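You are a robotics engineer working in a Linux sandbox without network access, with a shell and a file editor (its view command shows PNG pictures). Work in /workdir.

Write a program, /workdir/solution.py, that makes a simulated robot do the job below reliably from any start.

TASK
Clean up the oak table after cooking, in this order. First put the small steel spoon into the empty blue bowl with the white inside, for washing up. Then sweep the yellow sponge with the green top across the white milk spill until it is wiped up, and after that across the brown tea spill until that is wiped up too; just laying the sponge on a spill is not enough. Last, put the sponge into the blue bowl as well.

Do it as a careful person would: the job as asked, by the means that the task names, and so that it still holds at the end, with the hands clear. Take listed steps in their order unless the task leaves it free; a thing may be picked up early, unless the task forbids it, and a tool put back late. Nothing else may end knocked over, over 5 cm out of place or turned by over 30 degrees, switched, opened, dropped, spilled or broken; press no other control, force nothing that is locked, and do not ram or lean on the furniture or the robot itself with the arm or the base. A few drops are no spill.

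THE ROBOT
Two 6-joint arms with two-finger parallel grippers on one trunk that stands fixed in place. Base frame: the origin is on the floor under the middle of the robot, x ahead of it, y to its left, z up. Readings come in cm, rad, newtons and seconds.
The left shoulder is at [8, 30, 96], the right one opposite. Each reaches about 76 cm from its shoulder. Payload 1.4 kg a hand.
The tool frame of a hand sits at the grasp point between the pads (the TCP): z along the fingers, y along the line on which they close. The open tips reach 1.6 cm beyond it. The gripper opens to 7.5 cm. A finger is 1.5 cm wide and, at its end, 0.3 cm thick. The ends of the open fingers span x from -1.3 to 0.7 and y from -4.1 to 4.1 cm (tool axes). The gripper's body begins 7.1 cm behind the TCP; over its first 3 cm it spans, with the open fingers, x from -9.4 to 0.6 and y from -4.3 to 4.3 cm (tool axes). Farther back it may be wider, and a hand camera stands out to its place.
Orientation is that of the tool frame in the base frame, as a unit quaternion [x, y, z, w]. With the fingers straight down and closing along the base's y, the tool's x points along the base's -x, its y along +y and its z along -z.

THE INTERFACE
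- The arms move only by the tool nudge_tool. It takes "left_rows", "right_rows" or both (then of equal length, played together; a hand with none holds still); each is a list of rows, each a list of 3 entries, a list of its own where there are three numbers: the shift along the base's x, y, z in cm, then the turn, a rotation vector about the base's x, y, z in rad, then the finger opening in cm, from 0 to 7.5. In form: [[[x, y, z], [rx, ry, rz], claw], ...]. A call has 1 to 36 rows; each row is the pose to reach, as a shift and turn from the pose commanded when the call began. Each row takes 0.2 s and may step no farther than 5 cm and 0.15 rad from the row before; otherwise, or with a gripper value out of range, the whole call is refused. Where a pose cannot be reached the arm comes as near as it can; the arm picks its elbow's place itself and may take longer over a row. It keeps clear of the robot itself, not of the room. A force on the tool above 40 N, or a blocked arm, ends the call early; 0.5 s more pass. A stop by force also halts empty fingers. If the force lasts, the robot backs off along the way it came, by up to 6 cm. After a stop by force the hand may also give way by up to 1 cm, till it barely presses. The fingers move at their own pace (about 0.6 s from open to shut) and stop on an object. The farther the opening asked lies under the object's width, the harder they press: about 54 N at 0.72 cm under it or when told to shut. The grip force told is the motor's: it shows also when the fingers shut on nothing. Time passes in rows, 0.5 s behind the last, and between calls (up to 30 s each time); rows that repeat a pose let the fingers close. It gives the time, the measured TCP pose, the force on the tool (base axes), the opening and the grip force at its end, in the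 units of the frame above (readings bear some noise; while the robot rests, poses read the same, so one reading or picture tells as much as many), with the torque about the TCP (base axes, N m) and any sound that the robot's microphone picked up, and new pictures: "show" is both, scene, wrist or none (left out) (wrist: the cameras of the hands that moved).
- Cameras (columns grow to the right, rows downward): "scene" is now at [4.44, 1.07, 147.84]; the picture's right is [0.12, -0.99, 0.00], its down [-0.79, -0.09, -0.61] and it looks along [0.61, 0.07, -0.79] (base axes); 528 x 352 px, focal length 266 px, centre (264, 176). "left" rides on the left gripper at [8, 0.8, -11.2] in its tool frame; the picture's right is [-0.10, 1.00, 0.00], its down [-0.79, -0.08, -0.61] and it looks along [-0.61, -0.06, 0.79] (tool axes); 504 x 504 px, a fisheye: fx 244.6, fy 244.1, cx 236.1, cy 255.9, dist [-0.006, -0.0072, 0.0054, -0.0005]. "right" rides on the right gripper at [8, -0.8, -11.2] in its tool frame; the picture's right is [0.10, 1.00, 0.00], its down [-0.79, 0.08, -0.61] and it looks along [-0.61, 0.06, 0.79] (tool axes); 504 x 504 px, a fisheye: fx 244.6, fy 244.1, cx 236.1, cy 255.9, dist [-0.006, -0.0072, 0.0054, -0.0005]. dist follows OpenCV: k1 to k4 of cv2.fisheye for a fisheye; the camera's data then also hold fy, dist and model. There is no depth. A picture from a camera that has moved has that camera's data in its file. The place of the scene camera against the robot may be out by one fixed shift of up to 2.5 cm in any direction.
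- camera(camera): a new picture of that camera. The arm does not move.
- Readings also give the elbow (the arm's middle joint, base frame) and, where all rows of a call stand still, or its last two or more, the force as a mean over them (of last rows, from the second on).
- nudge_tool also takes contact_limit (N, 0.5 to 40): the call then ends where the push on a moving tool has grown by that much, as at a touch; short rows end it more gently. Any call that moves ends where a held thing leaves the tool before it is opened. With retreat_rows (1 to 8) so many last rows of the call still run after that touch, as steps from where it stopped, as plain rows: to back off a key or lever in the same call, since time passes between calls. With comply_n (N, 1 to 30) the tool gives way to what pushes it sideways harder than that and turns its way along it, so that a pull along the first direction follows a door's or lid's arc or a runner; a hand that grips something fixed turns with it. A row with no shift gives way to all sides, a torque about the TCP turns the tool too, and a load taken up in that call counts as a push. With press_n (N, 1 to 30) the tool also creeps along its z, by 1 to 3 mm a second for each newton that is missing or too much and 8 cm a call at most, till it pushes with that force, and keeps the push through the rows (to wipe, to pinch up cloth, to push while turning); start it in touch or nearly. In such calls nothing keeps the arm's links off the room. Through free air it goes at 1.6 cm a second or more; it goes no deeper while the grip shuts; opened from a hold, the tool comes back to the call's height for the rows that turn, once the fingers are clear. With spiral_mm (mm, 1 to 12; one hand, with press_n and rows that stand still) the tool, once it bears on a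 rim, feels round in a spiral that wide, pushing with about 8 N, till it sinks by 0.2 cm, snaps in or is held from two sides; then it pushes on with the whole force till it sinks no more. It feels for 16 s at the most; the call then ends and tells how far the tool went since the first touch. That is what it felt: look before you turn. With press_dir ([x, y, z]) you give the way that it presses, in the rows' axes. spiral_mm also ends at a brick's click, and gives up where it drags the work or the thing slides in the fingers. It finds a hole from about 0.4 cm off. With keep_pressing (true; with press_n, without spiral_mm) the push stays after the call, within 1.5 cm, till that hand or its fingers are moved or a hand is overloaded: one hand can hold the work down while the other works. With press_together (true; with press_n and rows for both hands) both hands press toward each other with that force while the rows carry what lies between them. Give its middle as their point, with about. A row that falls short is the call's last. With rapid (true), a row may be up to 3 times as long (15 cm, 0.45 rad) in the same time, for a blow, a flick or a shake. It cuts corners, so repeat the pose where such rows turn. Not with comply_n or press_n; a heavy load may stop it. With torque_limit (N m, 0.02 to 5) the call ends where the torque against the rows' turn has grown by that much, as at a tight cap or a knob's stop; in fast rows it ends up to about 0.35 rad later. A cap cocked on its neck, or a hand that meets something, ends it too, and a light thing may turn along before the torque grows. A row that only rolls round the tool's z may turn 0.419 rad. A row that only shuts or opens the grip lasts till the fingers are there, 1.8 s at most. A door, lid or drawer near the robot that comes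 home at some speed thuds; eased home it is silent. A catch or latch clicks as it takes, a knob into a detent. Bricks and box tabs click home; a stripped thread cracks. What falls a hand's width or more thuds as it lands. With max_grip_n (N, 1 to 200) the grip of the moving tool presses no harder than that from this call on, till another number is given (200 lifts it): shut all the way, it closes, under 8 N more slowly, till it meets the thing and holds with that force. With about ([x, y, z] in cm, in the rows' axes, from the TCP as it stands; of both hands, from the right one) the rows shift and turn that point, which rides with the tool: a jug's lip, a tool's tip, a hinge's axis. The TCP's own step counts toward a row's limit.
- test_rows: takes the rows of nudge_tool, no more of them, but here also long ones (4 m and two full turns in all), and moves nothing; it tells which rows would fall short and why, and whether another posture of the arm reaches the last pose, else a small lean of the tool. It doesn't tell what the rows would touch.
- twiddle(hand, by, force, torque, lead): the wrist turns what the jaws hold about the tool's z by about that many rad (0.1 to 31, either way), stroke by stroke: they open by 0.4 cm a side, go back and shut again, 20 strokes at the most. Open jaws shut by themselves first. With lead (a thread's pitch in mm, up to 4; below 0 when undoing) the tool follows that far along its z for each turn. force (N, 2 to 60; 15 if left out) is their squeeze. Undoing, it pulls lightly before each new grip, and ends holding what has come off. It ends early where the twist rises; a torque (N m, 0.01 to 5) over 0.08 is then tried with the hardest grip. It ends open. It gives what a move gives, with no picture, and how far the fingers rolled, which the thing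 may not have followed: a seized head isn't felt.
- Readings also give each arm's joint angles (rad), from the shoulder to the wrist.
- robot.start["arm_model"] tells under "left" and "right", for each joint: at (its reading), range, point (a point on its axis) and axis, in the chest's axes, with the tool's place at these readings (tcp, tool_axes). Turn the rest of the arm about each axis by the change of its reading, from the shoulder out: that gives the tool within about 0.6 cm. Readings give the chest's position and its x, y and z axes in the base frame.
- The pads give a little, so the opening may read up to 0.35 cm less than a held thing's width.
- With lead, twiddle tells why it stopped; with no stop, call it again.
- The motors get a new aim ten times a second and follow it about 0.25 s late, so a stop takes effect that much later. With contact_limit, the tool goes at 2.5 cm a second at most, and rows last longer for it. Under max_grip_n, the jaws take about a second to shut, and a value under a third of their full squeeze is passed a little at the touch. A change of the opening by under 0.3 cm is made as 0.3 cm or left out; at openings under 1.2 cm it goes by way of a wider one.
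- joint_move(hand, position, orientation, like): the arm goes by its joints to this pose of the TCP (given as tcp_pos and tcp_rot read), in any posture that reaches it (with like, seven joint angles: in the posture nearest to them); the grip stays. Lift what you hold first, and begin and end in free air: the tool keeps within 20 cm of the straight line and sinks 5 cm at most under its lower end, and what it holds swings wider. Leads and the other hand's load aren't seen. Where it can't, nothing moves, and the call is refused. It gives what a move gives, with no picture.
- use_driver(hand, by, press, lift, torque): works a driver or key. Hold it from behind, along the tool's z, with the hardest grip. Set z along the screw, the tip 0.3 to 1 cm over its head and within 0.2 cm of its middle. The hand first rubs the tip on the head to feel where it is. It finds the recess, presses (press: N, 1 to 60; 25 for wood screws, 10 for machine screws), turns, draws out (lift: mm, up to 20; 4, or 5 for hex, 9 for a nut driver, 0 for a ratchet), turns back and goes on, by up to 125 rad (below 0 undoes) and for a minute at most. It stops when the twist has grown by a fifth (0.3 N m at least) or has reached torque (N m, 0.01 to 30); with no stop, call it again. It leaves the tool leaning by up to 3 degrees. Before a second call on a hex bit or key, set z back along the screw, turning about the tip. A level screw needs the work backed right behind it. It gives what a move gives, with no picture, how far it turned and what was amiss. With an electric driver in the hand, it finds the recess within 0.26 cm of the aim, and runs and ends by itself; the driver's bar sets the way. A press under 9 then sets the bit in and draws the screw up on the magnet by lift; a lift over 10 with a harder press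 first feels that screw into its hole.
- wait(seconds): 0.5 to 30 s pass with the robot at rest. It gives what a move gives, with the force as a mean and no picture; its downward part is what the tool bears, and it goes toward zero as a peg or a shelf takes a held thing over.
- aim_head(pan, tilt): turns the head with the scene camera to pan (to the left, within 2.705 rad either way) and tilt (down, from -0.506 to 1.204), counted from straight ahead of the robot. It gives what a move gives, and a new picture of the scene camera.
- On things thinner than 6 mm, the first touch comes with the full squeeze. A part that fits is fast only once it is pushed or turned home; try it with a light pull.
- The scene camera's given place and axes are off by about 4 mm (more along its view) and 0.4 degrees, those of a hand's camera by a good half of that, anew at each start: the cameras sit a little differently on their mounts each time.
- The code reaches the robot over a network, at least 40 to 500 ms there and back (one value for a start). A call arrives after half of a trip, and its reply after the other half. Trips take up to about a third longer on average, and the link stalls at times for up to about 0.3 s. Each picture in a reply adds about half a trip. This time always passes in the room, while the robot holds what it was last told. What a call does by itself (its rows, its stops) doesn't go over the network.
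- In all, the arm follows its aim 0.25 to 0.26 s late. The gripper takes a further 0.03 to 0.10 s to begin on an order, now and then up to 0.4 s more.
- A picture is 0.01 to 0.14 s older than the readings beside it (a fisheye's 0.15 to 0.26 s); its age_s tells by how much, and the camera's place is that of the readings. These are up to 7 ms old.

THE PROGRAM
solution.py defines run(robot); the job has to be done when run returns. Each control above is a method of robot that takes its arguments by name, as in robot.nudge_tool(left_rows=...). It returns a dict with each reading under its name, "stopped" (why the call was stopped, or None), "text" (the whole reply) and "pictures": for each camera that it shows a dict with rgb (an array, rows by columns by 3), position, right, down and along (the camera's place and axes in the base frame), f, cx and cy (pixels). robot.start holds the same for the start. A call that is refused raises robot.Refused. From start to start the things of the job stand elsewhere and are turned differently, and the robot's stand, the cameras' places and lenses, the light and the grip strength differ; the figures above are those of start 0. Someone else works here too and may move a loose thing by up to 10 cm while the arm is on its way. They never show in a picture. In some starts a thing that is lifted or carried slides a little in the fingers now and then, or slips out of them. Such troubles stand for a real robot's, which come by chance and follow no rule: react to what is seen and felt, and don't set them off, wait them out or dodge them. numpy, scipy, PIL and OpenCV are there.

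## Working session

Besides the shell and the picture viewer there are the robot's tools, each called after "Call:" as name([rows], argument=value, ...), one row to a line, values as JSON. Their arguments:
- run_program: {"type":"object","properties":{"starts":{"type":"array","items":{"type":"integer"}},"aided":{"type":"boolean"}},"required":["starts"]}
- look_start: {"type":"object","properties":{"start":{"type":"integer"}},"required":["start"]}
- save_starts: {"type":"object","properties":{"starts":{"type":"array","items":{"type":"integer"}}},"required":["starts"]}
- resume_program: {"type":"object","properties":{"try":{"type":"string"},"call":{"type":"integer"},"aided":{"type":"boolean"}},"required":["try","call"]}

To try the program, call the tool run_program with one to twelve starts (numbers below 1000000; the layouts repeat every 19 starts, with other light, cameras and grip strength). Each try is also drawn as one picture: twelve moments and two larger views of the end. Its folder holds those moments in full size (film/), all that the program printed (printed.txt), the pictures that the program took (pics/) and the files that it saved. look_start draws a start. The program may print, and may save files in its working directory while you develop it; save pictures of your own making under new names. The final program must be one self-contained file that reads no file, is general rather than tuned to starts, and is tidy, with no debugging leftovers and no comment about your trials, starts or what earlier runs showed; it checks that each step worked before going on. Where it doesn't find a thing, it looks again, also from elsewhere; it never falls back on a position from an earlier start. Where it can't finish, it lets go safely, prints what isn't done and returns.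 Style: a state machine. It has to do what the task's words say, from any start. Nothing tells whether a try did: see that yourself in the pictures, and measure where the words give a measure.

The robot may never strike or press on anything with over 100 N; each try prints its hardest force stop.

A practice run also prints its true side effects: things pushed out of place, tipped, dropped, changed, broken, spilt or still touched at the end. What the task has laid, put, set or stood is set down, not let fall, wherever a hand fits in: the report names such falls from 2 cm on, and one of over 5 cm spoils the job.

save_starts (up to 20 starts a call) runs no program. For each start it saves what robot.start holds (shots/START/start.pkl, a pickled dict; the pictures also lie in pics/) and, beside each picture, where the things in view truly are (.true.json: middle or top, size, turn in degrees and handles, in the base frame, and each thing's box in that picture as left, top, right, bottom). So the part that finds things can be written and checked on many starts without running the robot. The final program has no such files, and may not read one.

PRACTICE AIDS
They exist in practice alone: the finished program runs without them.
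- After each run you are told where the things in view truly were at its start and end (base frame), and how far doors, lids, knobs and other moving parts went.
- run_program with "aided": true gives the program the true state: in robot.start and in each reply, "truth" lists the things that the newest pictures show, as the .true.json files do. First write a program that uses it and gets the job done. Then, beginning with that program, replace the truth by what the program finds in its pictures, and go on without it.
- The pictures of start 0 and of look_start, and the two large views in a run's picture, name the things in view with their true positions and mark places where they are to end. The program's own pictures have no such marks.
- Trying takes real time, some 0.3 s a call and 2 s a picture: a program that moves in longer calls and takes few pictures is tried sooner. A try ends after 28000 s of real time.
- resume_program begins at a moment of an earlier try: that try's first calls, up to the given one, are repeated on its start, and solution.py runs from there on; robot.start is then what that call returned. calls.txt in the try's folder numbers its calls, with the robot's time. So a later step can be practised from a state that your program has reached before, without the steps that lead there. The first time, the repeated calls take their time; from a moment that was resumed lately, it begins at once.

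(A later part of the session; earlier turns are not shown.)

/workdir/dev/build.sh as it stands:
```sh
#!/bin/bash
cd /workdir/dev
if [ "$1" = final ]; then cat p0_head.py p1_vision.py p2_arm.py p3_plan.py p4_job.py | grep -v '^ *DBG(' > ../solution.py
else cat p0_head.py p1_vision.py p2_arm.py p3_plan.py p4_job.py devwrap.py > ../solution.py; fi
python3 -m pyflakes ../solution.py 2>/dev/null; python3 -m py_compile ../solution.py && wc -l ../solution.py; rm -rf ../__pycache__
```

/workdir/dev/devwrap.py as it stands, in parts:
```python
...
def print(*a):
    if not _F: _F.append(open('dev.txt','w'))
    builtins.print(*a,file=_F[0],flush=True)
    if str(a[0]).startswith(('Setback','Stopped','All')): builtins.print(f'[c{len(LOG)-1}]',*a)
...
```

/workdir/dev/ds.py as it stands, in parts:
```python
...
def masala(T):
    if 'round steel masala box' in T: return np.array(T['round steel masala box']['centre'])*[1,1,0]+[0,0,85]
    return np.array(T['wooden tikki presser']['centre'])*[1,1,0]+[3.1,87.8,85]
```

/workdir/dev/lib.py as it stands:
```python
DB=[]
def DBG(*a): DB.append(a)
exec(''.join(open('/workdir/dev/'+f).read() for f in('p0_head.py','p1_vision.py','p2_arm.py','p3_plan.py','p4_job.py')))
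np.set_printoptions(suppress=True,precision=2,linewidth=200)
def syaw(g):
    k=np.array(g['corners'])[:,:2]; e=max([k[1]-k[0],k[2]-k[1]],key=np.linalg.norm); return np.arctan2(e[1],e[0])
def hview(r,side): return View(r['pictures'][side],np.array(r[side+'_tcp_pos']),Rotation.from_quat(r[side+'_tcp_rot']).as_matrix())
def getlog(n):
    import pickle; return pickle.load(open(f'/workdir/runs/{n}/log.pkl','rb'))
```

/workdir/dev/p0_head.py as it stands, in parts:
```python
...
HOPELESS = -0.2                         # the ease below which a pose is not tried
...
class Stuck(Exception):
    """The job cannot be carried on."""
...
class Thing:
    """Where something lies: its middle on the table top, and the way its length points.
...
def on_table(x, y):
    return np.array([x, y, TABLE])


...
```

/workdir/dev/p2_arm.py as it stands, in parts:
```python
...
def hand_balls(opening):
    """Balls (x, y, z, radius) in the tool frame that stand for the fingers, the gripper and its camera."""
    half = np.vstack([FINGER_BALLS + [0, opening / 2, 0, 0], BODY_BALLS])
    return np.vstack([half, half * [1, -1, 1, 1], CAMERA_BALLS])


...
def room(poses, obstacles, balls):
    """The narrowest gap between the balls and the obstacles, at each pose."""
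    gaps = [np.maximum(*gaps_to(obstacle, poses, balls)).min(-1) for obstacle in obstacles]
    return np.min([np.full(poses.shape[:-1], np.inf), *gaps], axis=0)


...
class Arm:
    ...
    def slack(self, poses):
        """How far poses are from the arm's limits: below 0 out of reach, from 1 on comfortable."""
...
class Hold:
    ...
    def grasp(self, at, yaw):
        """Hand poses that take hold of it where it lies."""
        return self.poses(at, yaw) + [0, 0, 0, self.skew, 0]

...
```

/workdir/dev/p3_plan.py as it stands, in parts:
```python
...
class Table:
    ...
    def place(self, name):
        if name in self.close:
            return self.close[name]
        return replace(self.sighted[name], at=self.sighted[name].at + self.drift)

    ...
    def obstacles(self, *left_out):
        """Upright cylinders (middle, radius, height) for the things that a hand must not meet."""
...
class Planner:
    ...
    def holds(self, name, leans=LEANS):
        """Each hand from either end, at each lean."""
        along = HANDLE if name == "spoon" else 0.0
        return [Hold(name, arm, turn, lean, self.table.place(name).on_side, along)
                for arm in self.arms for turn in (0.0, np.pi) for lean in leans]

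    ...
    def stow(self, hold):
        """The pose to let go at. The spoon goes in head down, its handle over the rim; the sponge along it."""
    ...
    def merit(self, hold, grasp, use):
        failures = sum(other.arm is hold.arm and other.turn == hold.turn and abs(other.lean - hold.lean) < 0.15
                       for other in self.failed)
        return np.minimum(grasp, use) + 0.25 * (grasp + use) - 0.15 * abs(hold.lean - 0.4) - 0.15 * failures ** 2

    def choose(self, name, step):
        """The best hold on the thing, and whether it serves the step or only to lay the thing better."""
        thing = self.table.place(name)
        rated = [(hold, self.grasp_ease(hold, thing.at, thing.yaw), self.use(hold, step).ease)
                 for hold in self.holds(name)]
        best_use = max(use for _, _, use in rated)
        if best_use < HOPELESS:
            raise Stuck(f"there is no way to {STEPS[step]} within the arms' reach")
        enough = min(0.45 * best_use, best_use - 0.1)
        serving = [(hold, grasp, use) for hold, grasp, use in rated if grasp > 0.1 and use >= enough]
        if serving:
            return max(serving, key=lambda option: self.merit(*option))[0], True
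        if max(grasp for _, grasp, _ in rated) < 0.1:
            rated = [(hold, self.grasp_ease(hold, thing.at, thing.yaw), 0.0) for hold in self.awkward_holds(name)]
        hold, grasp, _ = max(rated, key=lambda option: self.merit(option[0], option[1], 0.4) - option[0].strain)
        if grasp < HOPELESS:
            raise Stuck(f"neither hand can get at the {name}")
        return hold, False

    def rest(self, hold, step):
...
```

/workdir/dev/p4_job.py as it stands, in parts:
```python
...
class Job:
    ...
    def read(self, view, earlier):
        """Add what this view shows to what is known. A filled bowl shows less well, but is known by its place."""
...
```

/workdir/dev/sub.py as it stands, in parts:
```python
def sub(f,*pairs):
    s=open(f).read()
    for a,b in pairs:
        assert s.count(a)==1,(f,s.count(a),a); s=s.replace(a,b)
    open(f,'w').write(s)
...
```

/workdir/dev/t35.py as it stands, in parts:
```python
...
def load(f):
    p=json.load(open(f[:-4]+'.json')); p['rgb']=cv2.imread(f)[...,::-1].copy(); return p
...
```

```bash
cd /workdir/dev; cat tp.py mc.py; cat ev.py; cat sub.py; cat fe.py
```

```text
from lib import *; from common import load,IDS; from ds import masala; import time
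for i in IDS:
    s,T=load(i)
    class R: start=s
    j=Job(R); t=j.table; m=masala(T) if ('round steel masala box' in T or 'wooden tikki presser' in T) else on_table(76.1,44.3)
    P=lambda n: on_table(*T[n]['centre'][:2])
    t.sighted={'bowl':Thing(P('cereal bowl')),'spoon':Thing(P('steel spice spoon'),np.radians(T['steel spice spoon']['yaw'])),'sponge':Thing(P('sponge'),syaw(T['sponge']))}
    t.spills={'milk':Spill('milk',m+[-14,-26.6,0],None),'tea':Spill('tea',m+[-10,-42.3,0],None)}
    o=f'{i} '; t0=time.time()
    for step in STEPS:
        n=tool_for(step); h,ok=j.planner.choose(n,step); th=t.place(n); p=j.planner.use(h,step)
        o+=f"| {step} {h.arm.side[0]} t{h.turn:.0f} l{np.degrees(h.lean):.0f} g{j.planner.grasp_ease(h,th.at,th.yaw):.1f} u{p.ease:.1f}{'' if ok else ' RELOC'} "
        if step in SPILLS: o+=f'len{apart(*p.poses):.0f} '
        if step=='spoon': t.sighted['spoon']=Thing(P('cereal bowl'),p.poses[3]-h.turn,in_bowl=True)
    print(o,f'{time.time()-t0:.1f}')
from lib import *; from common import load,IDS; from ds import masala
rng=np.random.default_rng(0)
for name in('spoon','sponge'):
  tot=Counter(); bad=[]
  for i in IDS:
    s,T=load(i)
    class R: start=s
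    j=Job(R); t=j.table; m=masala(T) if ('round steel masala box' in T or 'wooden tikki presser' in T) else on_table(76.1,44.3)
    P=lambda n: on_table(*T[n]['centre'][:2])
    base={'bowl':Thing(P('cereal bowl')),'spoon':Thing(P('steel spice spoon'),np.radians(T['steel spice spoon']['yaw'])),'sponge':Thing(P('sponge'),syaw(T['sponge']))}
    for k in range(60 if i in(3,17,11) else 10):
        t.sighted=dict(base); b=base[name]
        th=Thing(b.at+rng.uniform(6,10)*bearing(rng.uniform(0,6.28)),b.yaw+rng.uniform(-.4,.4)); t.sighted[name]=th
        pts=th.at+np.linspace(-1,1,7)[:,None]*(7 if name=='spoon' else 3)*bearing(th.yaw)
        r=1 if name=='spoon' else 3
        if apart(pts,base['bowl'].at).min()<7.4+r+0.5 or pts[:,0].min()<m[0]-39+r: continue
        if apart(pts,base['sponge' if name=='spoon' else 'spoon'].at).min()<6+r: continue
        g=max(j.planner.grasp_ease(h,th.at,th.yaw) for h in j.planner.holds(name)); f=max(j.planner.grasp_ease(h,th.at,th.yaw) for h in j.planner.awkward_holds(name))
        tot['n']+=1; tot['weak']+=g<0.1; tot['lost']+=g<HOPELESS; tot['lost far']+=max(g,f)<HOPELESS
        if g<0.1 and f>HOPELESS and name=='spoon':
            h,_=j.planner.choose(name,'spoon'); print('    ',i,th.at[:2].round(),round(np.degrees(th.yaw)),h.arm.side,round(h.turn),round(h.lean,2),h.along,h.skew,j.planner.grasp_ease(h,th.at,th.yaw).round(1))
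        if max(g,f)<HOPELESS: bad.append((i,th.at[:2].round().tolist(),round(np.degrees(th.yaw)),round(max(g,f),1),'bowl %.0f'%apart(pts,base['bowl'].at).min()))
  print(name,tot); 
  for b in bad[:25]: print('  ',b)
# compact digest of a try's dev log
import sys,re,glob
for d in [x for p in sys.argv[2:] for x in sorted(glob.glob('/workdir/runs/'+p))]:
    print('==',d.split('/')[-1]); keep=sys.argv[1]
    for l in open(d+'/dev.txt'):
        l=re.sub(r'\s+',' ',l.replace('array','').replace(', dtype=float64','').replace(', dtype=float32','')).strip()
        if keep=='s':
            if l.startswith('spills'): print('  ',l[l.index('left'):])
            elif l.startswith(('hold','Setback','Stopped','All')) or ('reach' in l) or 'sound' in l: print('  ',l[:170])
        elif re.search(keep,l): print('  ',l[:170])
def sub(f,*pairs):
    s=open(f).read()
    for a,b in pairs:
        assert s.count(a)==1,(f,s.count(a),a); s=s.replace(a,b)
    open(f,'w').write(s)
def between(f,a,b,new):
    s=open(f).read(); i=s.index(a); j=s.index(b,i); open(f,'w').write(s[:i]+new+s[j:])
# first and last survey pictures of tries of the final build
import glob,sys,cv2,numpy as np
ims=[]
for pat in sys.argv[1:]:
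  for d in sorted(glob.glob('/workdir/runs/'+pat)):
    S=[f for f in sorted(glob.glob(d+'/pics/*_scene.png')) if '/000_' not in f]
    if not S: continue
    for f in (S[0],S[-1]):
        im=cv2.resize(cv2.imread(f)[85:235,150:400],None,fx=1.5,fy=1.5,interpolation=cv2.INTER_CUBIC); cv2.putText(im,d.split('_')[-1]+' '+f.split('/')[-1][:3],(2,12),0,0.45,(0,255,255)); ims.append(im)
while len(ims)%4: ims.append(ims[0]*0)
cv2.imwrite('/tmp/a.png',np.vstack([np.hstack(ims[k:k+4]) for k in range(0,len(ims),4)]))
```

```bash
cd /workdir/dev; ./build.sh; cat lib.py; time python3 tp.py
```

```text
1400 ../solution.py
DB=[]
def DBG(*a): DB.append(a)
exec(''.join(open('/workdir/dev/'+f).read() for f in('p0_head.py','p1_vision.py','p2_arm.py','p3_plan.py','p4_job.py')))
np.set_printoptions(suppress=True,precision=2,linewidth=200)
def syaw(g):
    k=np.array(g['corners'])[:,:2]; e=max([k[1]-k[0],k[2]-k[1]],key=np.linalg.norm); return np.arctan2(e[1],e[0])
def hview(r,side): return View(r['pictures'][side],np.array(r[side+'_tcp_pos']),Rotation.from_quat(r[side+'_tcp_rot']).as_matrix())
def getlog(n):
    import pickle; return pickle.load(open(f'/workdir/runs/{n}/log.pkl','rb'))
0 | spoon r t0 l20 g0.2 u1.0 | milk l t3 l40 g1.0 u1.0 len18 | tea l t3 l45 g1.0 u0.3 len16 | sponge l t3 l25 g1.0 u-0.3 RELOC  2.1
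1 | spoon r t0 l15 g1.0 u1.0 | milk l t3 l25 g1.0 u1.0 len18 | tea l t3 l40 g1.0 u1.0 len18 | sponge r t0 l45 g0.4 u1.0  2.4
2 | spoon r t3 l30 g1.0 u1.0 | milk l t3 l40 g1.0 u1.0 len18 | tea l t3 l45 g1.0 u0.3 len16 | sponge l t3 l25 g1.0 u-0.5 RELOC  2.1
3 | spoon r t0 l20 g0.8 u1.0 | milk l t3 l30 g1.0 u1.0 len18 | tea r t3 l45 g1.0 u1.0 len18 | sponge r t3 l45 g1.0 u1.0  1.7
4 | spoon r t3 l25 g1.0 u1.0 | milk l t3 l30 g1.0 u1.0 len18 | tea l t3 l45 g1.0 u1.0 len18 | sponge l t3 l25 g1.0 u-0.2 RELOC  2.2
5 | spoon r t3 l40 g1.0 u1.0 | milk l t3 l35 g1.0 u1.0 len18 | tea r t0 l40 g1.0 u1.0 len18 | sponge r t0 l45 g1.0 u0.9  1.8
6 | spoon r t3 l35 g1.0 u1.0 | milk l t3 l40 g1.0 u1.0 len18 | tea l t3 l25 g1.0 u-0.9 RELOC len4 | sponge l t3 l25 g1.0 u-0.7 RELOC  2.2
7 | spoon r t3 l25 g1.0 u1.0 | milk l t3 l25 g1.0 u1.0 len18 | tea l t3 l35 g1.0 u0.8 len13 | sponge r t3 l30 g1.0 u0.9  2.3
9 | spoon r t3 l25 g1.0 u1.0 | milk l t3 l25 g1.0 u1.0 len18 | tea l t3 l35 g1.0 u1.0 len18 | sponge r t3 l45 g1.0 u0.9  1.9
10 | spoon r t3 l25 g1.0 u1.0 | milk l t3 l25 g1.0 u1.0 len18 | tea l t3 l35 g1.0 u1.0 len18 | sponge r t3 l45 g1.0 u0.9  1.3
11 | spoon r t3 l25 g1.0 u1.0 | milk l t3 l40 g1.0 u1.0 len16 | tea l t3 l45 g1.0 u1.0 len18 | sponge r t3 l45 g0.4 u0.9  1.1
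12 | spoon r t3 l25 g1.0 u1.0 | milk l t3 l25 g1.0 u1.0 len18 | tea r t0 l30 g1.0 u1.0 len18 | sponge r t0 l30 g1.0 u0.9  1.0
13 | spoon r t3 l25 g1.0 u1.0 | milk l t3 l30 g1.0 u1.0 len18 | tea l t3 l45 g1.0 u1.0 len18 | sponge l t3 l25 g1.0 u-0.2 RELOC  1.0
14 | spoon r t3 l25 g1.0 u1.0 | milk l t3 l25 g1.0 u1.0 len18 | tea l t3 l40 g1.0 u1.0 len18 | sponge l t3 l25 g1.0 u-0.5 RELOC  1.9
15 | spoon r t3 l40 g1.0 u1.0 | milk l t3 l30 g1.0 u1.0 len18 | tea l t3 l45 g1.0 u0.9 len18 | sponge l t3 l25 g1.0 u-0.5 RELOC  0.9
16 | spoon r t0 l15 g1.0 u1.0 | milk l t3 l40 g1.0 u1.0 len18 | tea l t3 l45 g1.0 u0.3 len16 | sponge l t3 l25 g1.0 u-0.4 RELOC  0.9
17 | spoon r t0 l45 g0.7 u-0.1 RELOC | milk l t3 l40 g1.0 u1.0 len18 | tea r t3 l45 g1.0 u0.4 len15 | sponge r t3 l25 g1.0 u1.0  1.9
18 | spoon r t0 l15 g1.0 u1.0 | milk r t3 l45 g1.0 u0.9 len15 | tea r t3 l40 g1.0 u1.0 len18 | sponge r t3 l25 g1.0 u1.0  1.9
real	0m32.566s
user	0m19.212s
sys	0m2.299s
```

```bash
cd /workdir/dev; time python3 mc.py
```

```text
     3 [ 60. -18.] -75 right 0 0.79 2.3 0.55 0.7
     3 [ 59. -21.] -64 right 0 0.79 2.3 0.3 0.9
     3 [50. -8.] -65 right 0 0.44 2.3 0.3 0.4
     3 [52. -7.] -70 right 3 0.7 2.3 -0.3 0.5
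     3 [ 54. -23.] -47 right 0 0.55 -4.6 0.0 1.0
     3 [ 57. -21.] -74 right 0 0.79 2.3 0.3 0.7
     3 [ 55. -25.] -45 right 0 0.79 -4.6 -0.3 0.9
     3 [51. -7.] -69 right 3 0.61 2.3 -0.3 0.6
     3 [54. -9.] -52 right 0 0.61 2.3 0.3 0.6
     3 [ 58. -12.] -58 right 0 0.79 2.3 0.55 1.0
     3 [ 59. -21.] -70 right 0 0.79 2.3 0.3 0.7
     3 [ 54. -24.] -48 right 0 0.79 -4.6 0.0 1.0
     3 [ 58. -21.] -73 right 0 0.79 2.3 0.3 0.6
     3 [ 56. -22.] -72 right 0 0.79 -4.6 0.3 0.9
     7 [ 40. -12.] -104 right 3 0.55 5.0 -0.3 0.1
     7 [ 40. -18.] -97 right 3 0.79 5.0 0.0 1.0
     12 [40. -6.] 164 right 3 0.3 -4.6 0.0 1.0
     12 [38. -7.] 148 right 3 0.0 2.3 -0.3 0.4
     13 [ 42. -17.] -102 right 3 0.0 -4.6 0.0 1.0
     13 [ 44. -13.] -120 right 3 0.3 -4.6 0.0 0.5
     13 [ 42. -21.] -100 right 3 0.0 -4.6 0.55 0.6
     17 [ 69. -10.] 18 right 0 0.79 -4.6 -0.3 0.6
     17 [61. -4.] -8 right 0 0.79 2.3 0.3 0.4
     17 [56. -3.] -5 right 0 0.79 2.3 0.3 1.0
     17 [ 69. -12.] -8 right 0 0.79 -4.6 0.0 0.5
     17 [64. -4.] -6 right 0 0.79 -4.6 0.3 1.0
     17 [ 70. -11.] 14 right 0 0.79 -4.6 -0.3 0.6
     17 [65. -3.] 7 right 0 0.79 -4.6 0.0 0.9
     17 [70. -7.] -8 right 0 0.85 -4.6 0.3 0.5
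     17 [ 55. -14.] 5 right 0 0.53 2.3 -0.3 0.3
     17 [ 67. -17.] -5 right 0 0.79 -4.6 -0.3 0.5
     17 [ 54. -15.] -5 right 0 0.26 2.3 0.3 -0.2
     17 [ 65. -17.] 5 right 0 0.79 2.3 -0.3 0.2
     17 [67. -6.] -19 right 0 0.79 -4.6 0.3 0.4
     17 [64. -2.] -23 left 0 0.79 -4.6 -0.3 0.8
     17 [65. -3.] 10 right 0 0.79 -4.6 0.0 1.0
     17 [ 55. -13.] -11 right 0 0.53 2.3 -0.3 0.3
     17 [70. -9.] 12 right 0 0.79 -4.6 0.0 0.6
     17 [ 71. -11.] 6 right 0 0.85 -4.6 0.0 0.6
     17 [62. -2.] -15 right 0 0.79 -4.6 0.55 0.7
     17 [ 69. -17.] 0 right 0 0.79 -4.6 -0.3 0.6
     17 [ 63. -20.] -14 right 0 0.79 2.3 -0.3 0.4
     17 [ 59. -16.] -6 right 0 0.61 2.3 -0.3 0.4
     17 [ 68. -18.] 0 right 0 0.79 -4.6 -0.55 0.3Traceback (most recent call last):
  File "/workdir/dev/mc.py", line 21, in <module>
    h,_=j.planner.choose(name,'spoon'); print('    ',i,th.at[:2].round(),round(np.degrees(th.yaw)),h.arm.side,round(h.turn),round(h.lean,2),h.along,h.skew,j.planner.grasp_ease(h,th.at,th.yaw).round(1))
        ~~~~~~~~~~~~~~~~^^^^^^^^^^^^^^
  File "<string>", line 989, in choose
lib.Stuck: neither hand can get at the spoon

real	1m9.358s
user	0m58.827s
sys	0m0.133s
```

```bash
cd /workdir/dev; cat > /tmp/s.py <<'E'
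exec(open('sub.py').read())
sub('p3_plan.py',("""        hold, grasp, _ = max(rated, key=lambda option: self.merit(option[0], option[1], 0.4) - option[0].strain)
        if grasp < HOPELESS:
            raise Stuck(f"neither hand can get at the {name}")
        return hold, False
""","""        fetching = [(hold, grasp, 0.4) for hold, grasp, _ in rated if grasp >= HOPELESS]
        if not fetching:
            raise Stuck(f"neither hand can get at the {name}")
        return max(fetching, key=lambda option: self.merit(*option) - option[0].strain)[0], False
"""))
E
python3 /tmp/s.py; sed -i "s/if g<0.1 and f>HOPELESS and name=='spoon':/if 0:/" mc.py; time python3 mc.py
cat > t47.py <<'E'
from lib import *; from common import load,IDS; from ds import masala
for i in (0,3,17,7):
    s,T=load(i)
    class R: start=s
    j=Job(R); t=j.table; m=masala(T) if ('round steel masala box' in T or 'wooden tikki presser' in T) else on_table(76.1,44.3)
    P=lambda n: on_table(*T[n]['centre'][:2])
    t.sighted={'bowl':Thing(P('cereal bowl')),'spoon':Thing(P('steel spice spoon'),np.radians(T['steel spice spoon']['yaw'])),'sponge':Thing(P('sponge'),syaw(T['sponge']))}
    print(i,t.sighted)
    th=t.place('spoon')
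    for h in j.planner.holds('spoon'):
        if h.arm.side=='right':
            p=h.grasp(th.at,th.yaw); print('  ',round(h.turn),round(np.degrees(h.lean)),'slack %.2f room %.2f use %.2f'%(h.arm.slack(p),room(p,t.obstacles('spoon'),hand_balls(h.spread)),j.planner.stow(h).ease)) if h.arm.slack(p)>-.2 else 0
E
python3 t47.py
```

```text
spoon Counter({'n': 202, 'weak': np.int64(60), 'lost': np.int64(43), 'lost far': np.int64(0)})
sponge Counter({'n': 233, 'weak': np.int64(9), 'lost': np.int64(4), 'lost far': np.int64(2)})
   (11, [61.0, 17.0], -116, np.float64(-0.6), 'bowl 39')
   (11, [60.0, 15.0], -122, np.float64(-0.3), 'bowl 36')
0 {'bowl': Thing(at=array([ 50.5, -25.2,  85. ]), yaw=0.0, on_side=False, in_bowl=False), 'spoon': Thing(at=array([43.5,  3.7, 85. ]), yaw=np.float64(0.2792526803190927), on_side=False, in_bowl=False), 'sponge': Thing(at=array([48.3, 24.6, 85. ]), yaw=np.float64(2.578276392097825), on_side=False, in_bowl=False)}
   0 15 slack -0.18 room 9.36 use 1.00
   0 20 slack 0.37 room 9.58 use 0.96
   0 25 slack 0.92 room 9.86 use 0.40
   0 30 slack 1.47 room 10.18 use 0.23
   0 35 slack 2.02 room 10.56 use 0.01
   0 40 slack 2.57 room 11.00 use -0.10
   0 45 slack 3.11 room 11.48 use -0.09
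3 {'bowl': Thing(at=array([ 51.2, -34.6,  85. ]), yaw=0.0, on_side=False, in_bowl=False), 'spoon': Thing(at=array([ 50.9, -16.4,  85. ]), yaw=np.float64(-0.9250245035569946), on_side=False, in_bowl=False), 'sponge': Thing(at=array([44. ,  5.8, 85. ]), yaw=np.float64(2.83402554518446), on_side=False, in_bowl=False)}
   0 0 slack 0.12 room 0.40 use 0.29
   0 5 slack 0.35 room 1.07 use 0.62
   0 10 slack 0.57 room 1.69 use 1.00
   0 15 slack 0.80 room 2.24 use 1.00
   0 20 slack 1.01 room 2.72 use 0.96
   0 25 slack 1.21 room 3.14 use 0.40
   0 30 slack 1.41 room 3.47 use 0.23
   0 35 slack 1.60 room 3.73 use 0.01
   0 40 slack 1.78 room 4.18 use -0.10
   0 45 slack 1.94 room 4.97 use -0.09
   3 0 slack 0.39 room 3.20 use 0.13
   3 5 slack 0.29 room 2.46 use 0.19
   3 10 slack 0.18 room 1.63 use 0.38
   3 15 slack 0.05 room 0.73 use 0.30
   3 20 slack -0.08 room 0.56 use 0.74
17 {'bowl': Thing(at=array([ 49.2, -25.5,  85. ]), yaw=0.0, on_side=False, in_bowl=False), 'spoon': Thing(at=array([ 62.1, -11. ,  85. ]), yaw=np.float64(-0.03490658503988659), on_side=False, in_bowl=False), 'sponge': Thing(at=array([40.8,  3.7, 85. ]), yaw=np.float64(2.8939112943409198), on_side=False, in_bowl=False)}
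   0 40 slack 0.25 room 4.80 use -0.10
   0 45 slack 0.80 room 4.78 use -0.09
7 {'bowl': Thing(at=array([ 49.5, -13.8,  85. ]), yaw=0.0, on_side=False, in_bowl=False), 'spoon': Thing(at=array([ 33.6, -15.2,  85. ]), yaw=np.float64(-1.4311699866353502), on_side=False, in_bowl=False), 'sponge': Thing(at=array([40.4, 10.6, 85. ]), yaw=np.float64(-2.858691800061708), on_side=False, in_bowl=False)}
   0 0 slack 0.96 room 3.80 use 0.05
   0 5 slack 0.79 room 3.71 use 0.38
   0 10 slack 0.62 room 3.65 use 0.97
   0 15 slack 0.44 room 3.61 use 1.00
   0 20 slack 0.25 room 3.59 use 0.96
   0 25 slack 0.05 room 3.59 use 0.40
   0 30 slack -0.17 room 3.61 use 0.23
   3 0 slack 2.03 room 3.61 use 0.13
   3 5 slack 2.12 room 3.65 use 0.19
   3 10 slack 2.20 room 3.71 use 0.27
   3 15 slack 2.27 room 3.65 use 0.25
   3 20 slack 2.24 room 3.61 use 0.62
   3 25 slack 2.09 room 3.59 use 1.00
   3 30 slack 1.93 room 3.61 use 1.00
   3 35 slack 1.76 room 3.67 use 1.00
   3 40 slack 1.58 room 3.76 use 1.00
   3 45 slack 1.38 room 3.88 use 1.00
real	1m8.998s
user	0m59.391s
sys	0m0.137s
```

```bash
cd /workdir/dev; ./build.sh
```

```text
1400 ../solution.py
```

Call:
run_program(starts=[83,81,86,74,75,53,85,17], aided=true)

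```text
start 83: the program ran to its end; ended at 326 s after 143 calls; force stops 0; side effects: none; picture: runs/033_start83/film.png
truly, at the start (base frame, cm): steel spice spoon middle [33.6, -15.2, 85.6], turned -82.0 degrees; cereal bowl middle [49.5, -13.8, 88.4], turned 71.0 degrees; sponge middle [40.4, 10.6, 86.6]; red chilli powder cup middle [64.0, 38.3, 86.8], turned -90.0 degrees; salt cup middle [60.6, 45.2, 86.8], turned -90.0 degrees; wooden tikki presser middle [63.0, -43.5, 90.8], turned -90.0 degrees; long dried red chilli middle [68.9, -21.5, 85.5], turned -90.0 degrees; round steel masala box middle [66.1, 44.3, 86.7], turned -90.0 degrees; coriander powder cup middle [70.7, 39.6, 86.8], turned -90.0 degrees; turmeric cup middle [64.8, 51.1, 86.8], turned -90.0 degrees; dry mango powder cup middle [70.6, 47.0, 86.8], turned -90.0 degrees; boiled stubby yellow arbi middle [74.6, 11.2, 86.6]; boiled plump grey arbi middle [74.7, 8.4, 86.7]; curled dried red chilli middle [79.3, -21.4, 85.7], turned -90.0 degrees; round wooden board middle [68.0, -61.0, 86.0], turned -70.0 degrees; boiled round knobbed arbi middle [77.5, 9.2, 88.4]
truly, at the end (base frame, cm): steel spice spoon middle [46.5, -14.8, 89.6], turned -160.0 degrees; cereal bowl middle [49.5, -13.8, 88.4], turned 71.0 degrees; sponge middle [50.1, -13.4, 90.5]; salt cup middle [60.6, 45.2, 86.8], turned -90.0 degrees; wooden tikki presser middle [63.0, -43.5, 90.8], turned -90.0 degrees; red chilli powder cup middle [64.0, 38.3, 86.8], turned -90.0 degrees; turmeric cup middle [64.8, 51.1, 86.8], turned -90.0 degrees; round steel masala box middle [66.1, 44.3, 86.7], turned -90.0 degrees
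[c143] All is done.

start 81: the program ran to its end; ended at 299 s after 151 calls; force stops 0; side effects: none; picture: runs/033_start81/film.png
truly, at the start (base frame, cm): steel spice spoon middle [44.3, -17.2, 85.6], turned 145.0 degrees; cereal bowl middle [58.0, -35.8, 88.4], turned -55.0 degrees; sponge middle [40.1, 5.9, 86.6]; salt cup middle [65.6, 35.2, 86.8], turned -90.0 degrees; red chilli powder cup middle [69.0, 28.3, 86.8], turned -90.0 degrees; round steel masala box middle [71.1, 34.3, 86.7], turned -90.0 degrees; turmeric cup middle [69.8, 41.1, 86.8], turned -90.0 degrees; long dried red chilli middle [73.9, -31.5, 85.5], turned -90.0 degrees; coriander powder cup middle [75.7, 29.6, 86.8], turned -90.0 degrees; dry mango powder cup middle [75.6, 37.0, 86.8], turned -90.0 degrees; wooden tikki presser middle [68.0, -53.5, 90.8], turned -90.0 degrees
truly, at the end (base frame, cm): steel spice spoon middle [55.3, -35.5, 89.5], turned 177.0 degrees; cereal bowl middle [58.0, -35.8, 88.4], turned -55.0 degrees; sponge middle [59.0, -35.6, 90.8]; salt cup middle [65.6, 35.2, 86.8], turned -90.0 degrees; wooden tikki presser middle [68.0, -53.5, 90.8], turned -90.0 degrees
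[c151] All is done.

start 86: the program ran to its end; ended at 284 s after 142 calls; force stops 0; side effects: none; picture: runs/033_start86/film.png
truly, at the start (base frame, cm): steel spice spoon middle [34.8, -5.5, 85.6], turned 153.0 degrees; cereal bowl middle [47.7, -29.1, 88.4], turned -7.0 degrees; sponge middle [37.8, 17.4, 86.6]; red chilli powder cup middle [64.0, 38.3, 86.8], turned -90.0 degrees; salt cup middle [60.6, 45.2, 86.8], turned -90.0 degrees; round steel masala box middle [66.1, 44.3, 86.7], turned -90.0 degrees; coriander powder cup middle [70.7, 39.6, 86.8], turned -90.0 degrees; turmeric cup middle [64.8, 51.1, 86.8], turned -90.0 degrees; dry mango powder cup middle [70.6, 47.0, 86.8], turned -90.0 degrees; wooden tikki presser middle [63.0, -43.5, 90.8], turned -90.0 degrees; long dried red chilli middle [68.9, -21.5, 85.5], turned -90.0 degrees; boiled plump grey arbi middle [74.7, 8.4, 86.7]; boiled round knobbed arbi middle [77.5, 9.2, 88.4]; leaf-shaped steel bowl middle [78.0, 9.8, 87.6], turned -90.0 degrees; boiled oval cream arbi middle [80.3, 13.4, 87.1]; boiled long tapered arbi middle [79.6, 11.0, 86.5]
truly, at the end (base frame, cm): steel spice spoon middle [45.0, -29.0, 89.5], turned -178.0 degrees; cereal bowl middle [47.7, -29.1, 88.4], turned -7.0 degrees; sponge middle [48.3, -29.0, 90.5]; salt cup middle [60.6, 45.2, 86.8], turned -90.0 degrees; wooden tikki presser middle [63.0, -43.5, 90.8], turned -90.0 degrees; red chilli powder cup middle [64.0, 38.3, 86.8], turned -90.0 degrees; turmeric cup middle [64.8, 51.1, 86.8], turned -90.0 degrees; round steel masala box middle [66.1, 44.3, 86.7], turned -90.0 degrees
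[c142] All is done.

start 74: the program ran to its end; ended at 355 s after 167 calls; force stops 0; side effects: none; picture: runs/033_start74/film.png
truly, at the start (base frame, cm): steel spice spoon middle [62.1, -11.0, 85.6], turned -2.0 degrees; cereal bowl middle [49.2, -25.5, 88.4], turned -9.0 degrees; sponge middle [40.8, 3.7, 86.6]; salt cup middle [70.6, 40.2, 86.8], turned -90.0 degrees; red chilli powder cup middle [74.0, 33.3, 86.8], turned -90.0 degrees; round steel masala box middle [76.1, 39.3, 86.7], turned -90.0 degrees; turmeric cup middle [74.8, 46.1, 86.8], turned -90.0 degrees; coriander powder cup middle [80.7, 34.6, 86.8], turned -90.0 degrees; dry mango powder cup middle [80.6, 42.0, 86.8], turned -90.0 degrees
truly, at the end (base frame, cm): steel spice spoon middle [52.1, -24.9, 89.6], turned 12.0 degrees; cereal bowl middle [49.2, -25.5, 88.4], turned -9.0 degrees; sponge middle [49.3, -25.5, 90.3]
[c167] All is done.

start 75: the program ran to its end; ended at 463 s after 218 calls; force stops 0; side effects: none; picture: runs/033_start75/film.png
truly, at the start (base frame, cm): steel spice spoon middle [35.1, 4.2, 85.6], turned 78.0 degrees; cereal bowl middle [46.8, -42.5, 88.4], turned -61.0 degrees; sponge middle [47.6, -5.5, 86.6]; salt cup middle [65.6, 35.2, 86.8], turned -90.0 degrees; red chilli powder cup middle [69.0, 28.3, 86.8], turned -90.0 degrees; round steel masala box middle [71.1, 34.3, 86.7], turned -90.0 degrees; turmeric cup middle [69.8, 41.1, 86.8], turned -90.0 degrees; coriander powder cup middle [75.7, 29.6, 86.8], turned -90.0 degrees; dry mango powder cup middle [75.6, 37.0, 86.8], turned -90.0 degrees; long dried red chilli middle [73.9, -31.5, 85.5], turned -90.0 degrees; wooden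 tikki presser middle [68.0, -53.5, 90.8], turned -90.0 degrees
truly, at the end (base frame, cm): steel spice spoon middle [43.9, -41.5, 89.6], turned 159.0 degrees; cereal bowl middle [46.8, -42.5, 88.4], turned -61.0 degrees; sponge middle [48.1, -42.4, 91.0]; salt cup middle [65.6, 35.2, 86.8], turned -90.0 degrees; wooden tikki presser middle [68.0, -53.5, 90.8], turned -90.0 degrees
[c18] Setback: the spoon slipped out of the right hand.
[c29] Setback: the spoon has moved.
[c65] Setback: the right hand missed the spoon.
[c218] All is done.

start 53: the program ran to its end; ended at 366 s after 154 calls; force stops 0; side effects: none; picture: runs/033_start53/film.png
truly, at the start (base frame, cm): steel spice spoon middle [34.2, -5.9, 85.6], turned -81.0 degrees; cereal bowl middle [59.9, -25.7, 88.4], turned 93.0 degrees; sponge middle [45.7, 21.2, 86.6]; salt cup middle [65.6, 40.2, 86.8], turned -90.0 degrees; red chilli powder cup middle [69.0, 33.3, 86.8], turned -90.0 degrees; round steel masala box middle [71.1, 39.3, 86.7], turned -90.0 degrees; wooden tikki presser middle [68.0, -48.5, 90.8], turned -90.0 degrees; long dried red chilli middle [73.9, -26.5, 85.5], turned -90.0 degrees; turmeric cup middle [69.8, 46.1, 86.8], turned -90.0 degrees; coriander powder cup middle [75.7, 34.6, 86.8], turned -90.0 degrees; dry mango powder cup middle [75.6, 42.0, 86.8], turned -90.0 degrees
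truly, at the end (base frame, cm): steel spice spoon middle [56.8, -26.0, 89.6], turned -176.0 degrees; cereal bowl middle [59.9, -25.7, 88.4], turned 93.0 degrees; sponge middle [60.8, -25.4, 90.7]; salt cup middle [65.6, 40.2, 86.8], turned -90.0 degrees; wooden tikki presser middle [68.0, -48.5, 90.8], turned -90.0 degrees; turmeric cup middle [69.8, 46.1, 86.8], turned -90.0 degrees
truly, parts that move: hob's higher key slides from 0 (shut) to 2 (open) mm: -0 at the start, -0 to -0 on the way, -0 at the end
[c154] All is done.

start 85: the program ran to its end; ended at 285 s after 140 calls; force stops 0; side effects: none; picture: runs/033_start85/film.png
truly, at the start (base frame, cm): steel spice spoon middle [34.1, -3.1, 85.6], turned -117.0 degrees; cereal bowl middle [52.0, -23.8, 88.4], turned 175.0 degrees; sponge middle [31.8, 11.8, 86.6]; red chilli powder cup middle [64.0, 38.3, 86.8], turned -90.0 degrees; salt cup middle [60.6, 45.2, 86.8], turned -90.0 degrees; round steel masala box middle [66.1, 44.3, 86.7], turned -90.0 degrees; coriander powder cup middle [70.7, 39.6, 86.8], turned -90.0 degrees; turmeric cup middle [64.8, 51.1, 86.8], turned -90.0 degrees; wooden tikki presser middle [63.0, -43.5, 90.8], turned -90.0 degrees; dry mango powder cup middle [70.6, 47.0, 86.8], turned -90.0 degrees; long dried red chilli middle [68.9, -21.5, 85.5], turned -90.0 degrees; boiled round knobbed arbi middle [77.5, 9.2, 88.4]; leaf-shaped steel bowl middle [78.0, 9.8, 87.6], turned -90.0 degrees; boiled oval cream arbi middle [80.3, 13.4, 87.1]; boiled long tapered arbi middle [79.6, 11.0, 86.5]
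truly, at the end (base frame, cm): steel spice spoon middle [49.0, -24.7, 89.6], turned -165.0 degrees; cereal bowl middle [52.0, -23.8, 88.4], turned 175.0 degrees; sponge middle [52.7, -23.3, 90.6]; salt cup middle [60.6, 45.2, 86.8], turned -90.0 degrees; wooden tikki presser middle [63.0, -43.5, 90.8], turned -90.0 degrees; red chilli powder cup middle [64.0, 38.3, 86.8], turned -90.0 degrees; turmeric cup middle [64.8, 51.1, 86.8], turned -90.0 degrees; round steel masala box middle [66.1, 44.3, 86.7], turned -90.0 degrees
truly, parts that move: hob's higher key slides from 0 (shut) to 2 (open) mm: -0 at the start, -0 to -0 on the way, -0 at the end
[c140] All is done.

start 17: the program ran to its end; ended at 365 s after 174 calls; force stops 0; side effects: none; picture: runs/033_start17/film.png
truly, at the start (base frame, cm): steel spice spoon middle [62.1, -11.0, 85.6], turned -2.0 degrees; cereal bowl middle [49.2, -25.5, 88.4], turned -9.0 degrees; sponge middle [40.8, 3.7, 86.6]; salt cup middle [70.6, 40.2, 86.8], turned -90.0 degrees; red chilli powder cup middle [74.0, 33.3, 86.8], turned -90.0 degrees; round steel masala box middle [76.1, 39.3, 86.7], turned -90.0 degrees; turmeric cup middle [74.8, 46.1, 86.8], turned -90.0 degrees; coriander powder cup middle [80.7, 34.6, 86.8], turned -90.0 degrees; dry mango powder cup middle [80.6, 42.0, 86.8], turned -90.0 degrees
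truly, at the end (base frame, cm): steel spice spoon middle [52.2, -25.0, 89.6], turned 11.0 degrees; cereal bowl middle [49.2, -25.5, 88.4], turned -9.0 degrees; sponge middle [49.3, -25.5, 90.3]
[c174] All is done.
```

```bash
cd /workdir/dev; python3 ev.py s '033_*'; python3 fe.py '033_*'; python3 ev.py 'changed' '033_*' | tr '\n' ' ' | sed 's/# changed//g; s/  */ /g; s/==/\n/g'
```

```text
== 033_start17
   left {'milk': [], 'tea': []} drift [0. 0.]
   hold spoon right turn 0.0 lean 45 along 2.3 skew 0.0 False
   left {'milk': [], 'tea': []} drift [-1.45 2.57]
   hold spoon right turn 0.0 lean 20 along 2.3 skew 0.0 True
   left {'milk': [], 'tea': []} drift [-0.6 1.94]
   hold sponge left turn 3.1 lean 40 along 0.0 skew 0.0 True
   left {'milk': [0.05999999865889549], 'tea': []} drift [-0.91 1.9 ]
   hold sponge right turn 0.0 lean 45 along 0.0 skew 0.0 True
   left {'milk': [0.05999999865889549], 'tea': [0.14000000059604645]} drift [-1.14 1.86]
   hold sponge right turn 0.0 lean 30 along 0.0 skew 0.0 True
   left {'milk': [0.05999999865889549], 'tea': [0.14000000059604645]} drift [-1.14 1.94]
   All is done.
== 033_start53
   left {'milk': [], 'tea': []} drift [0. 0.]
   hold spoon right turn 3.1 lean 40 along 2.3 skew 0.0 True
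   left {'milk': [], 'tea': []} drift [1.77 2.59]
   hold sponge left turn 3.1 lean 30 along 0.0 skew 0.0 True
   left {'milk': [0.10000000149011612], 'tea': []} drift [0.95 1.36]
   hold sponge left turn 3.1 lean 45 along 0.0 skew 0.0 True
   left {'milk': [0.10000000149011612], 'tea': [0.07999999821186066]} drift [0.96 1.33]
   hold sponge right turn 0.0 lean 45 along 0.0 skew 0.0 True
   left {'milk': [0.10000000149011612], 'tea': [0.07999999821186066]} drift [0.96 1.41]
   All is done.
== 033_start74
   left {'milk': [], 'tea': []} drift [0. 0.]
   hold spoon right turn 0.0 lean 45 along 2.3 skew 0.0 False
   left {'milk': [], 'tea': []} drift [-0.31 -0.71]
   hold spoon right turn 0.0 lean 20 along 2.3 skew 0.0 True
   left {'milk': [], 'tea': []} drift [-0.31 -0.71]
   hold sponge left turn 3.1 lean 40 along 0.0 skew 0.0 True
   left {'milk': [0.2199999988079071], 'tea': []} drift [-0.34 -0.76]
   hold sponge right turn 0.0 lean 45 along 0.0 skew 0.0 True
   left {'milk': [0.2199999988079071], 'tea': [0.07000000029802322]} drift [-0.38 -0.71]
   hold sponge right turn 0.0 lean 30 along 0.0 skew 0.0 True
   left {'milk': [0.2199999988079071], 'tea': [0.07000000029802322]} drift [-0.38 -0.71]
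   All is done.
== 033_start75
   left {'milk': [], 'tea': []} drift [0. 0.]
   hold spoon right turn 0.0 lean 15 along 2.3 skew 0.0 True
   Setback: the spoon slipped out of the right hand.
   left {'milk': [], 'tea': []} drift [-0.91 2.16]
   hold spoon right turn 0.0 lean 15 along 2.3 skew 0.0 True
   Setback: the spoon has moved.
   left {'milk': [], 'tea': []} drift [-0.91 2.16]
   hold spoon left turn 3.1 lean 25 along 2.3 skew 0.0 False
   left {'milk': [], 'tea': []} drift [-0.33 2.11]
   hold spoon right turn 3.1 lean 35 along 2.3 skew 0.0 True
   Setback: the right hand missed the spoon.
   left {'milk': [], 'tea': []} drift [-0.49 2.06]
   hold spoon right turn 3.1 lean 45 along 2.3 skew 0.0 True
   left {'milk': [], 'tea': []} drift [-0.02 2.06]
   hold sponge right turn 0.0 lean 45 along 0.0 skew 0.0 True
   left {'milk': [0.11999999731779099], 'tea': []} drift [-0.25 2.03]
   hold sponge right turn 0.0 lean 40 along 0.0 skew 0.0 True
   left {'milk': [0.11999999731779099], 'tea': [0.12999999523162842]} drift [-0.49 2. ]
   hold sponge right turn 0.0 lean 30 along 0.0 skew 0.0 True
   left {'milk': [0.11999999731779099], 'tea': [0.12999999523162842]} drift [-0.49 1.97]
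   All is done.
== 033_start81
   left {'milk': [], 'tea': []} drift [0. 0.]
   hold spoon right turn 3.1 lean 40 along 2.3 skew 0.0 True
   left {'milk': [], 'tea': []} drift [-1.07 -2.03]
   hold sponge left turn 3.1 lean 35 along 0.0 skew 0.0 True
   left {'milk': [0.23000000417232513], 'tea': []} drift [-1.47 -1.93]
   hold sponge right turn 0.0 lean 45 along 0.0 skew 0.0 True
   left {'milk': [0.23000000417232513], 'tea': [0.11999999731779099]} drift [-1.69 -2.03]
   hold sponge right turn 0.0 lean 30 along 0.0 skew 0.0 True
   left {'milk': [0.23000000417232513], 'tea': [0.11999999731779099]} drift [-1.69 -1.95]
   All is done.
== 033_start83
   left {'milk': [], 'tea': []} drift [0. 0.]
   hold spoon right turn 3.1 lean 25 along 2.3 skew 0.0 True
   left {'milk': [], 'tea': []} drift [ 0.6 -1.02]
   hold sponge left turn 0.0 lean 25 along 0.0 skew 0.0 True
   left {'milk': [0.07999999821186066], 'tea': []} drift [ 0.7 -1. ]
   hold sponge left turn 3.1 lean 35 along 0.0 skew 0.0 True
   left {'milk': [0.07999999821186066], 'tea': [0.029999999329447746]} drift [ 0.71 -0.48]
   hold sponge right turn 3.1 lean 30 along 0.0 skew 0.0 True
   left {'milk': [0.07999999821186066], 'tea': [0.029999999329447746]} drift [ 0.71 -0.83]
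   All is done.
== 033_start85
   left {'milk': [], 'tea': []} drift [0. 0.]
   hold spoon right turn 3.1 lean 25 along 2.3 skew 0.0 True
   left {'milk': [], 'tea': []} drift [-0.23 1.59]
   hold sponge left turn 3.1 lean 25 along 0.0 skew 0.0 True
   left {'milk': [0.05000000074505806], 'tea': []} drift [-0.89 0.86]
   hold sponge left turn 3.1 lean 35 along 0.0 skew 0.0 True
   left {'milk': [0.05000000074505806], 'tea': [0.07999999821186066]} drift [-1.18 1.27]
   hold sponge right turn 3.1 lean 30 along 0.0 skew 0.0 True
   left {'milk': [0.05000000074505806], 'tea': [0.07999999821186066]} drift [-1.18 1.27]
   All is done.
== 033_start86
   left {'milk': [], 'tea': []} drift [0. 0.]
   hold spoon right turn 3.1 lean 25 along 2.3 skew 0.0 True
   left {'milk': [], 'tea': []} drift [1.18 0.71]
   hold sponge left turn 0.0 lean 25 along 0.0 skew 0.0 True
   left {'milk': [0.07999999821186066], 'tea': []} drift [0.86 0.57]
   hold sponge left turn 3.1 lean 35 along 0.0 skew 0.0 True
   left {'milk': [0.07999999821186066], 'tea': [0.07999999821186066]} drift [0.83 0.71]
   hold sponge right turn 3.1 lean 15 along 0.0 skew 0.0 True
   left {'milk': [0.07999999821186066], 'tea': [0.07999999821186066]} drift [0.83 0.74]
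   All is done.

 033_start17 0.0 0.0 0.23 0.24 0.26 0.82 
 033_start53 0.0 0.16 0.16 0.16 0.89 
 033_start74 0.0 0.0 0.24 0.24 0.24 0.75 
 033_start75 0.0 0.0 0.0 0.0 0.0 0.54 0.62 0.54 0.82 
 033_start81 0.0 0.24 0.26 0.25 0.86 
 033_start83 0.0 0.2 0.2 0.2 0.77 
 033_start85 0.0 0.54 0.54 0.58 0.81 
 033_start86 0.0 0.2 0.18 0.19 0.88 
```

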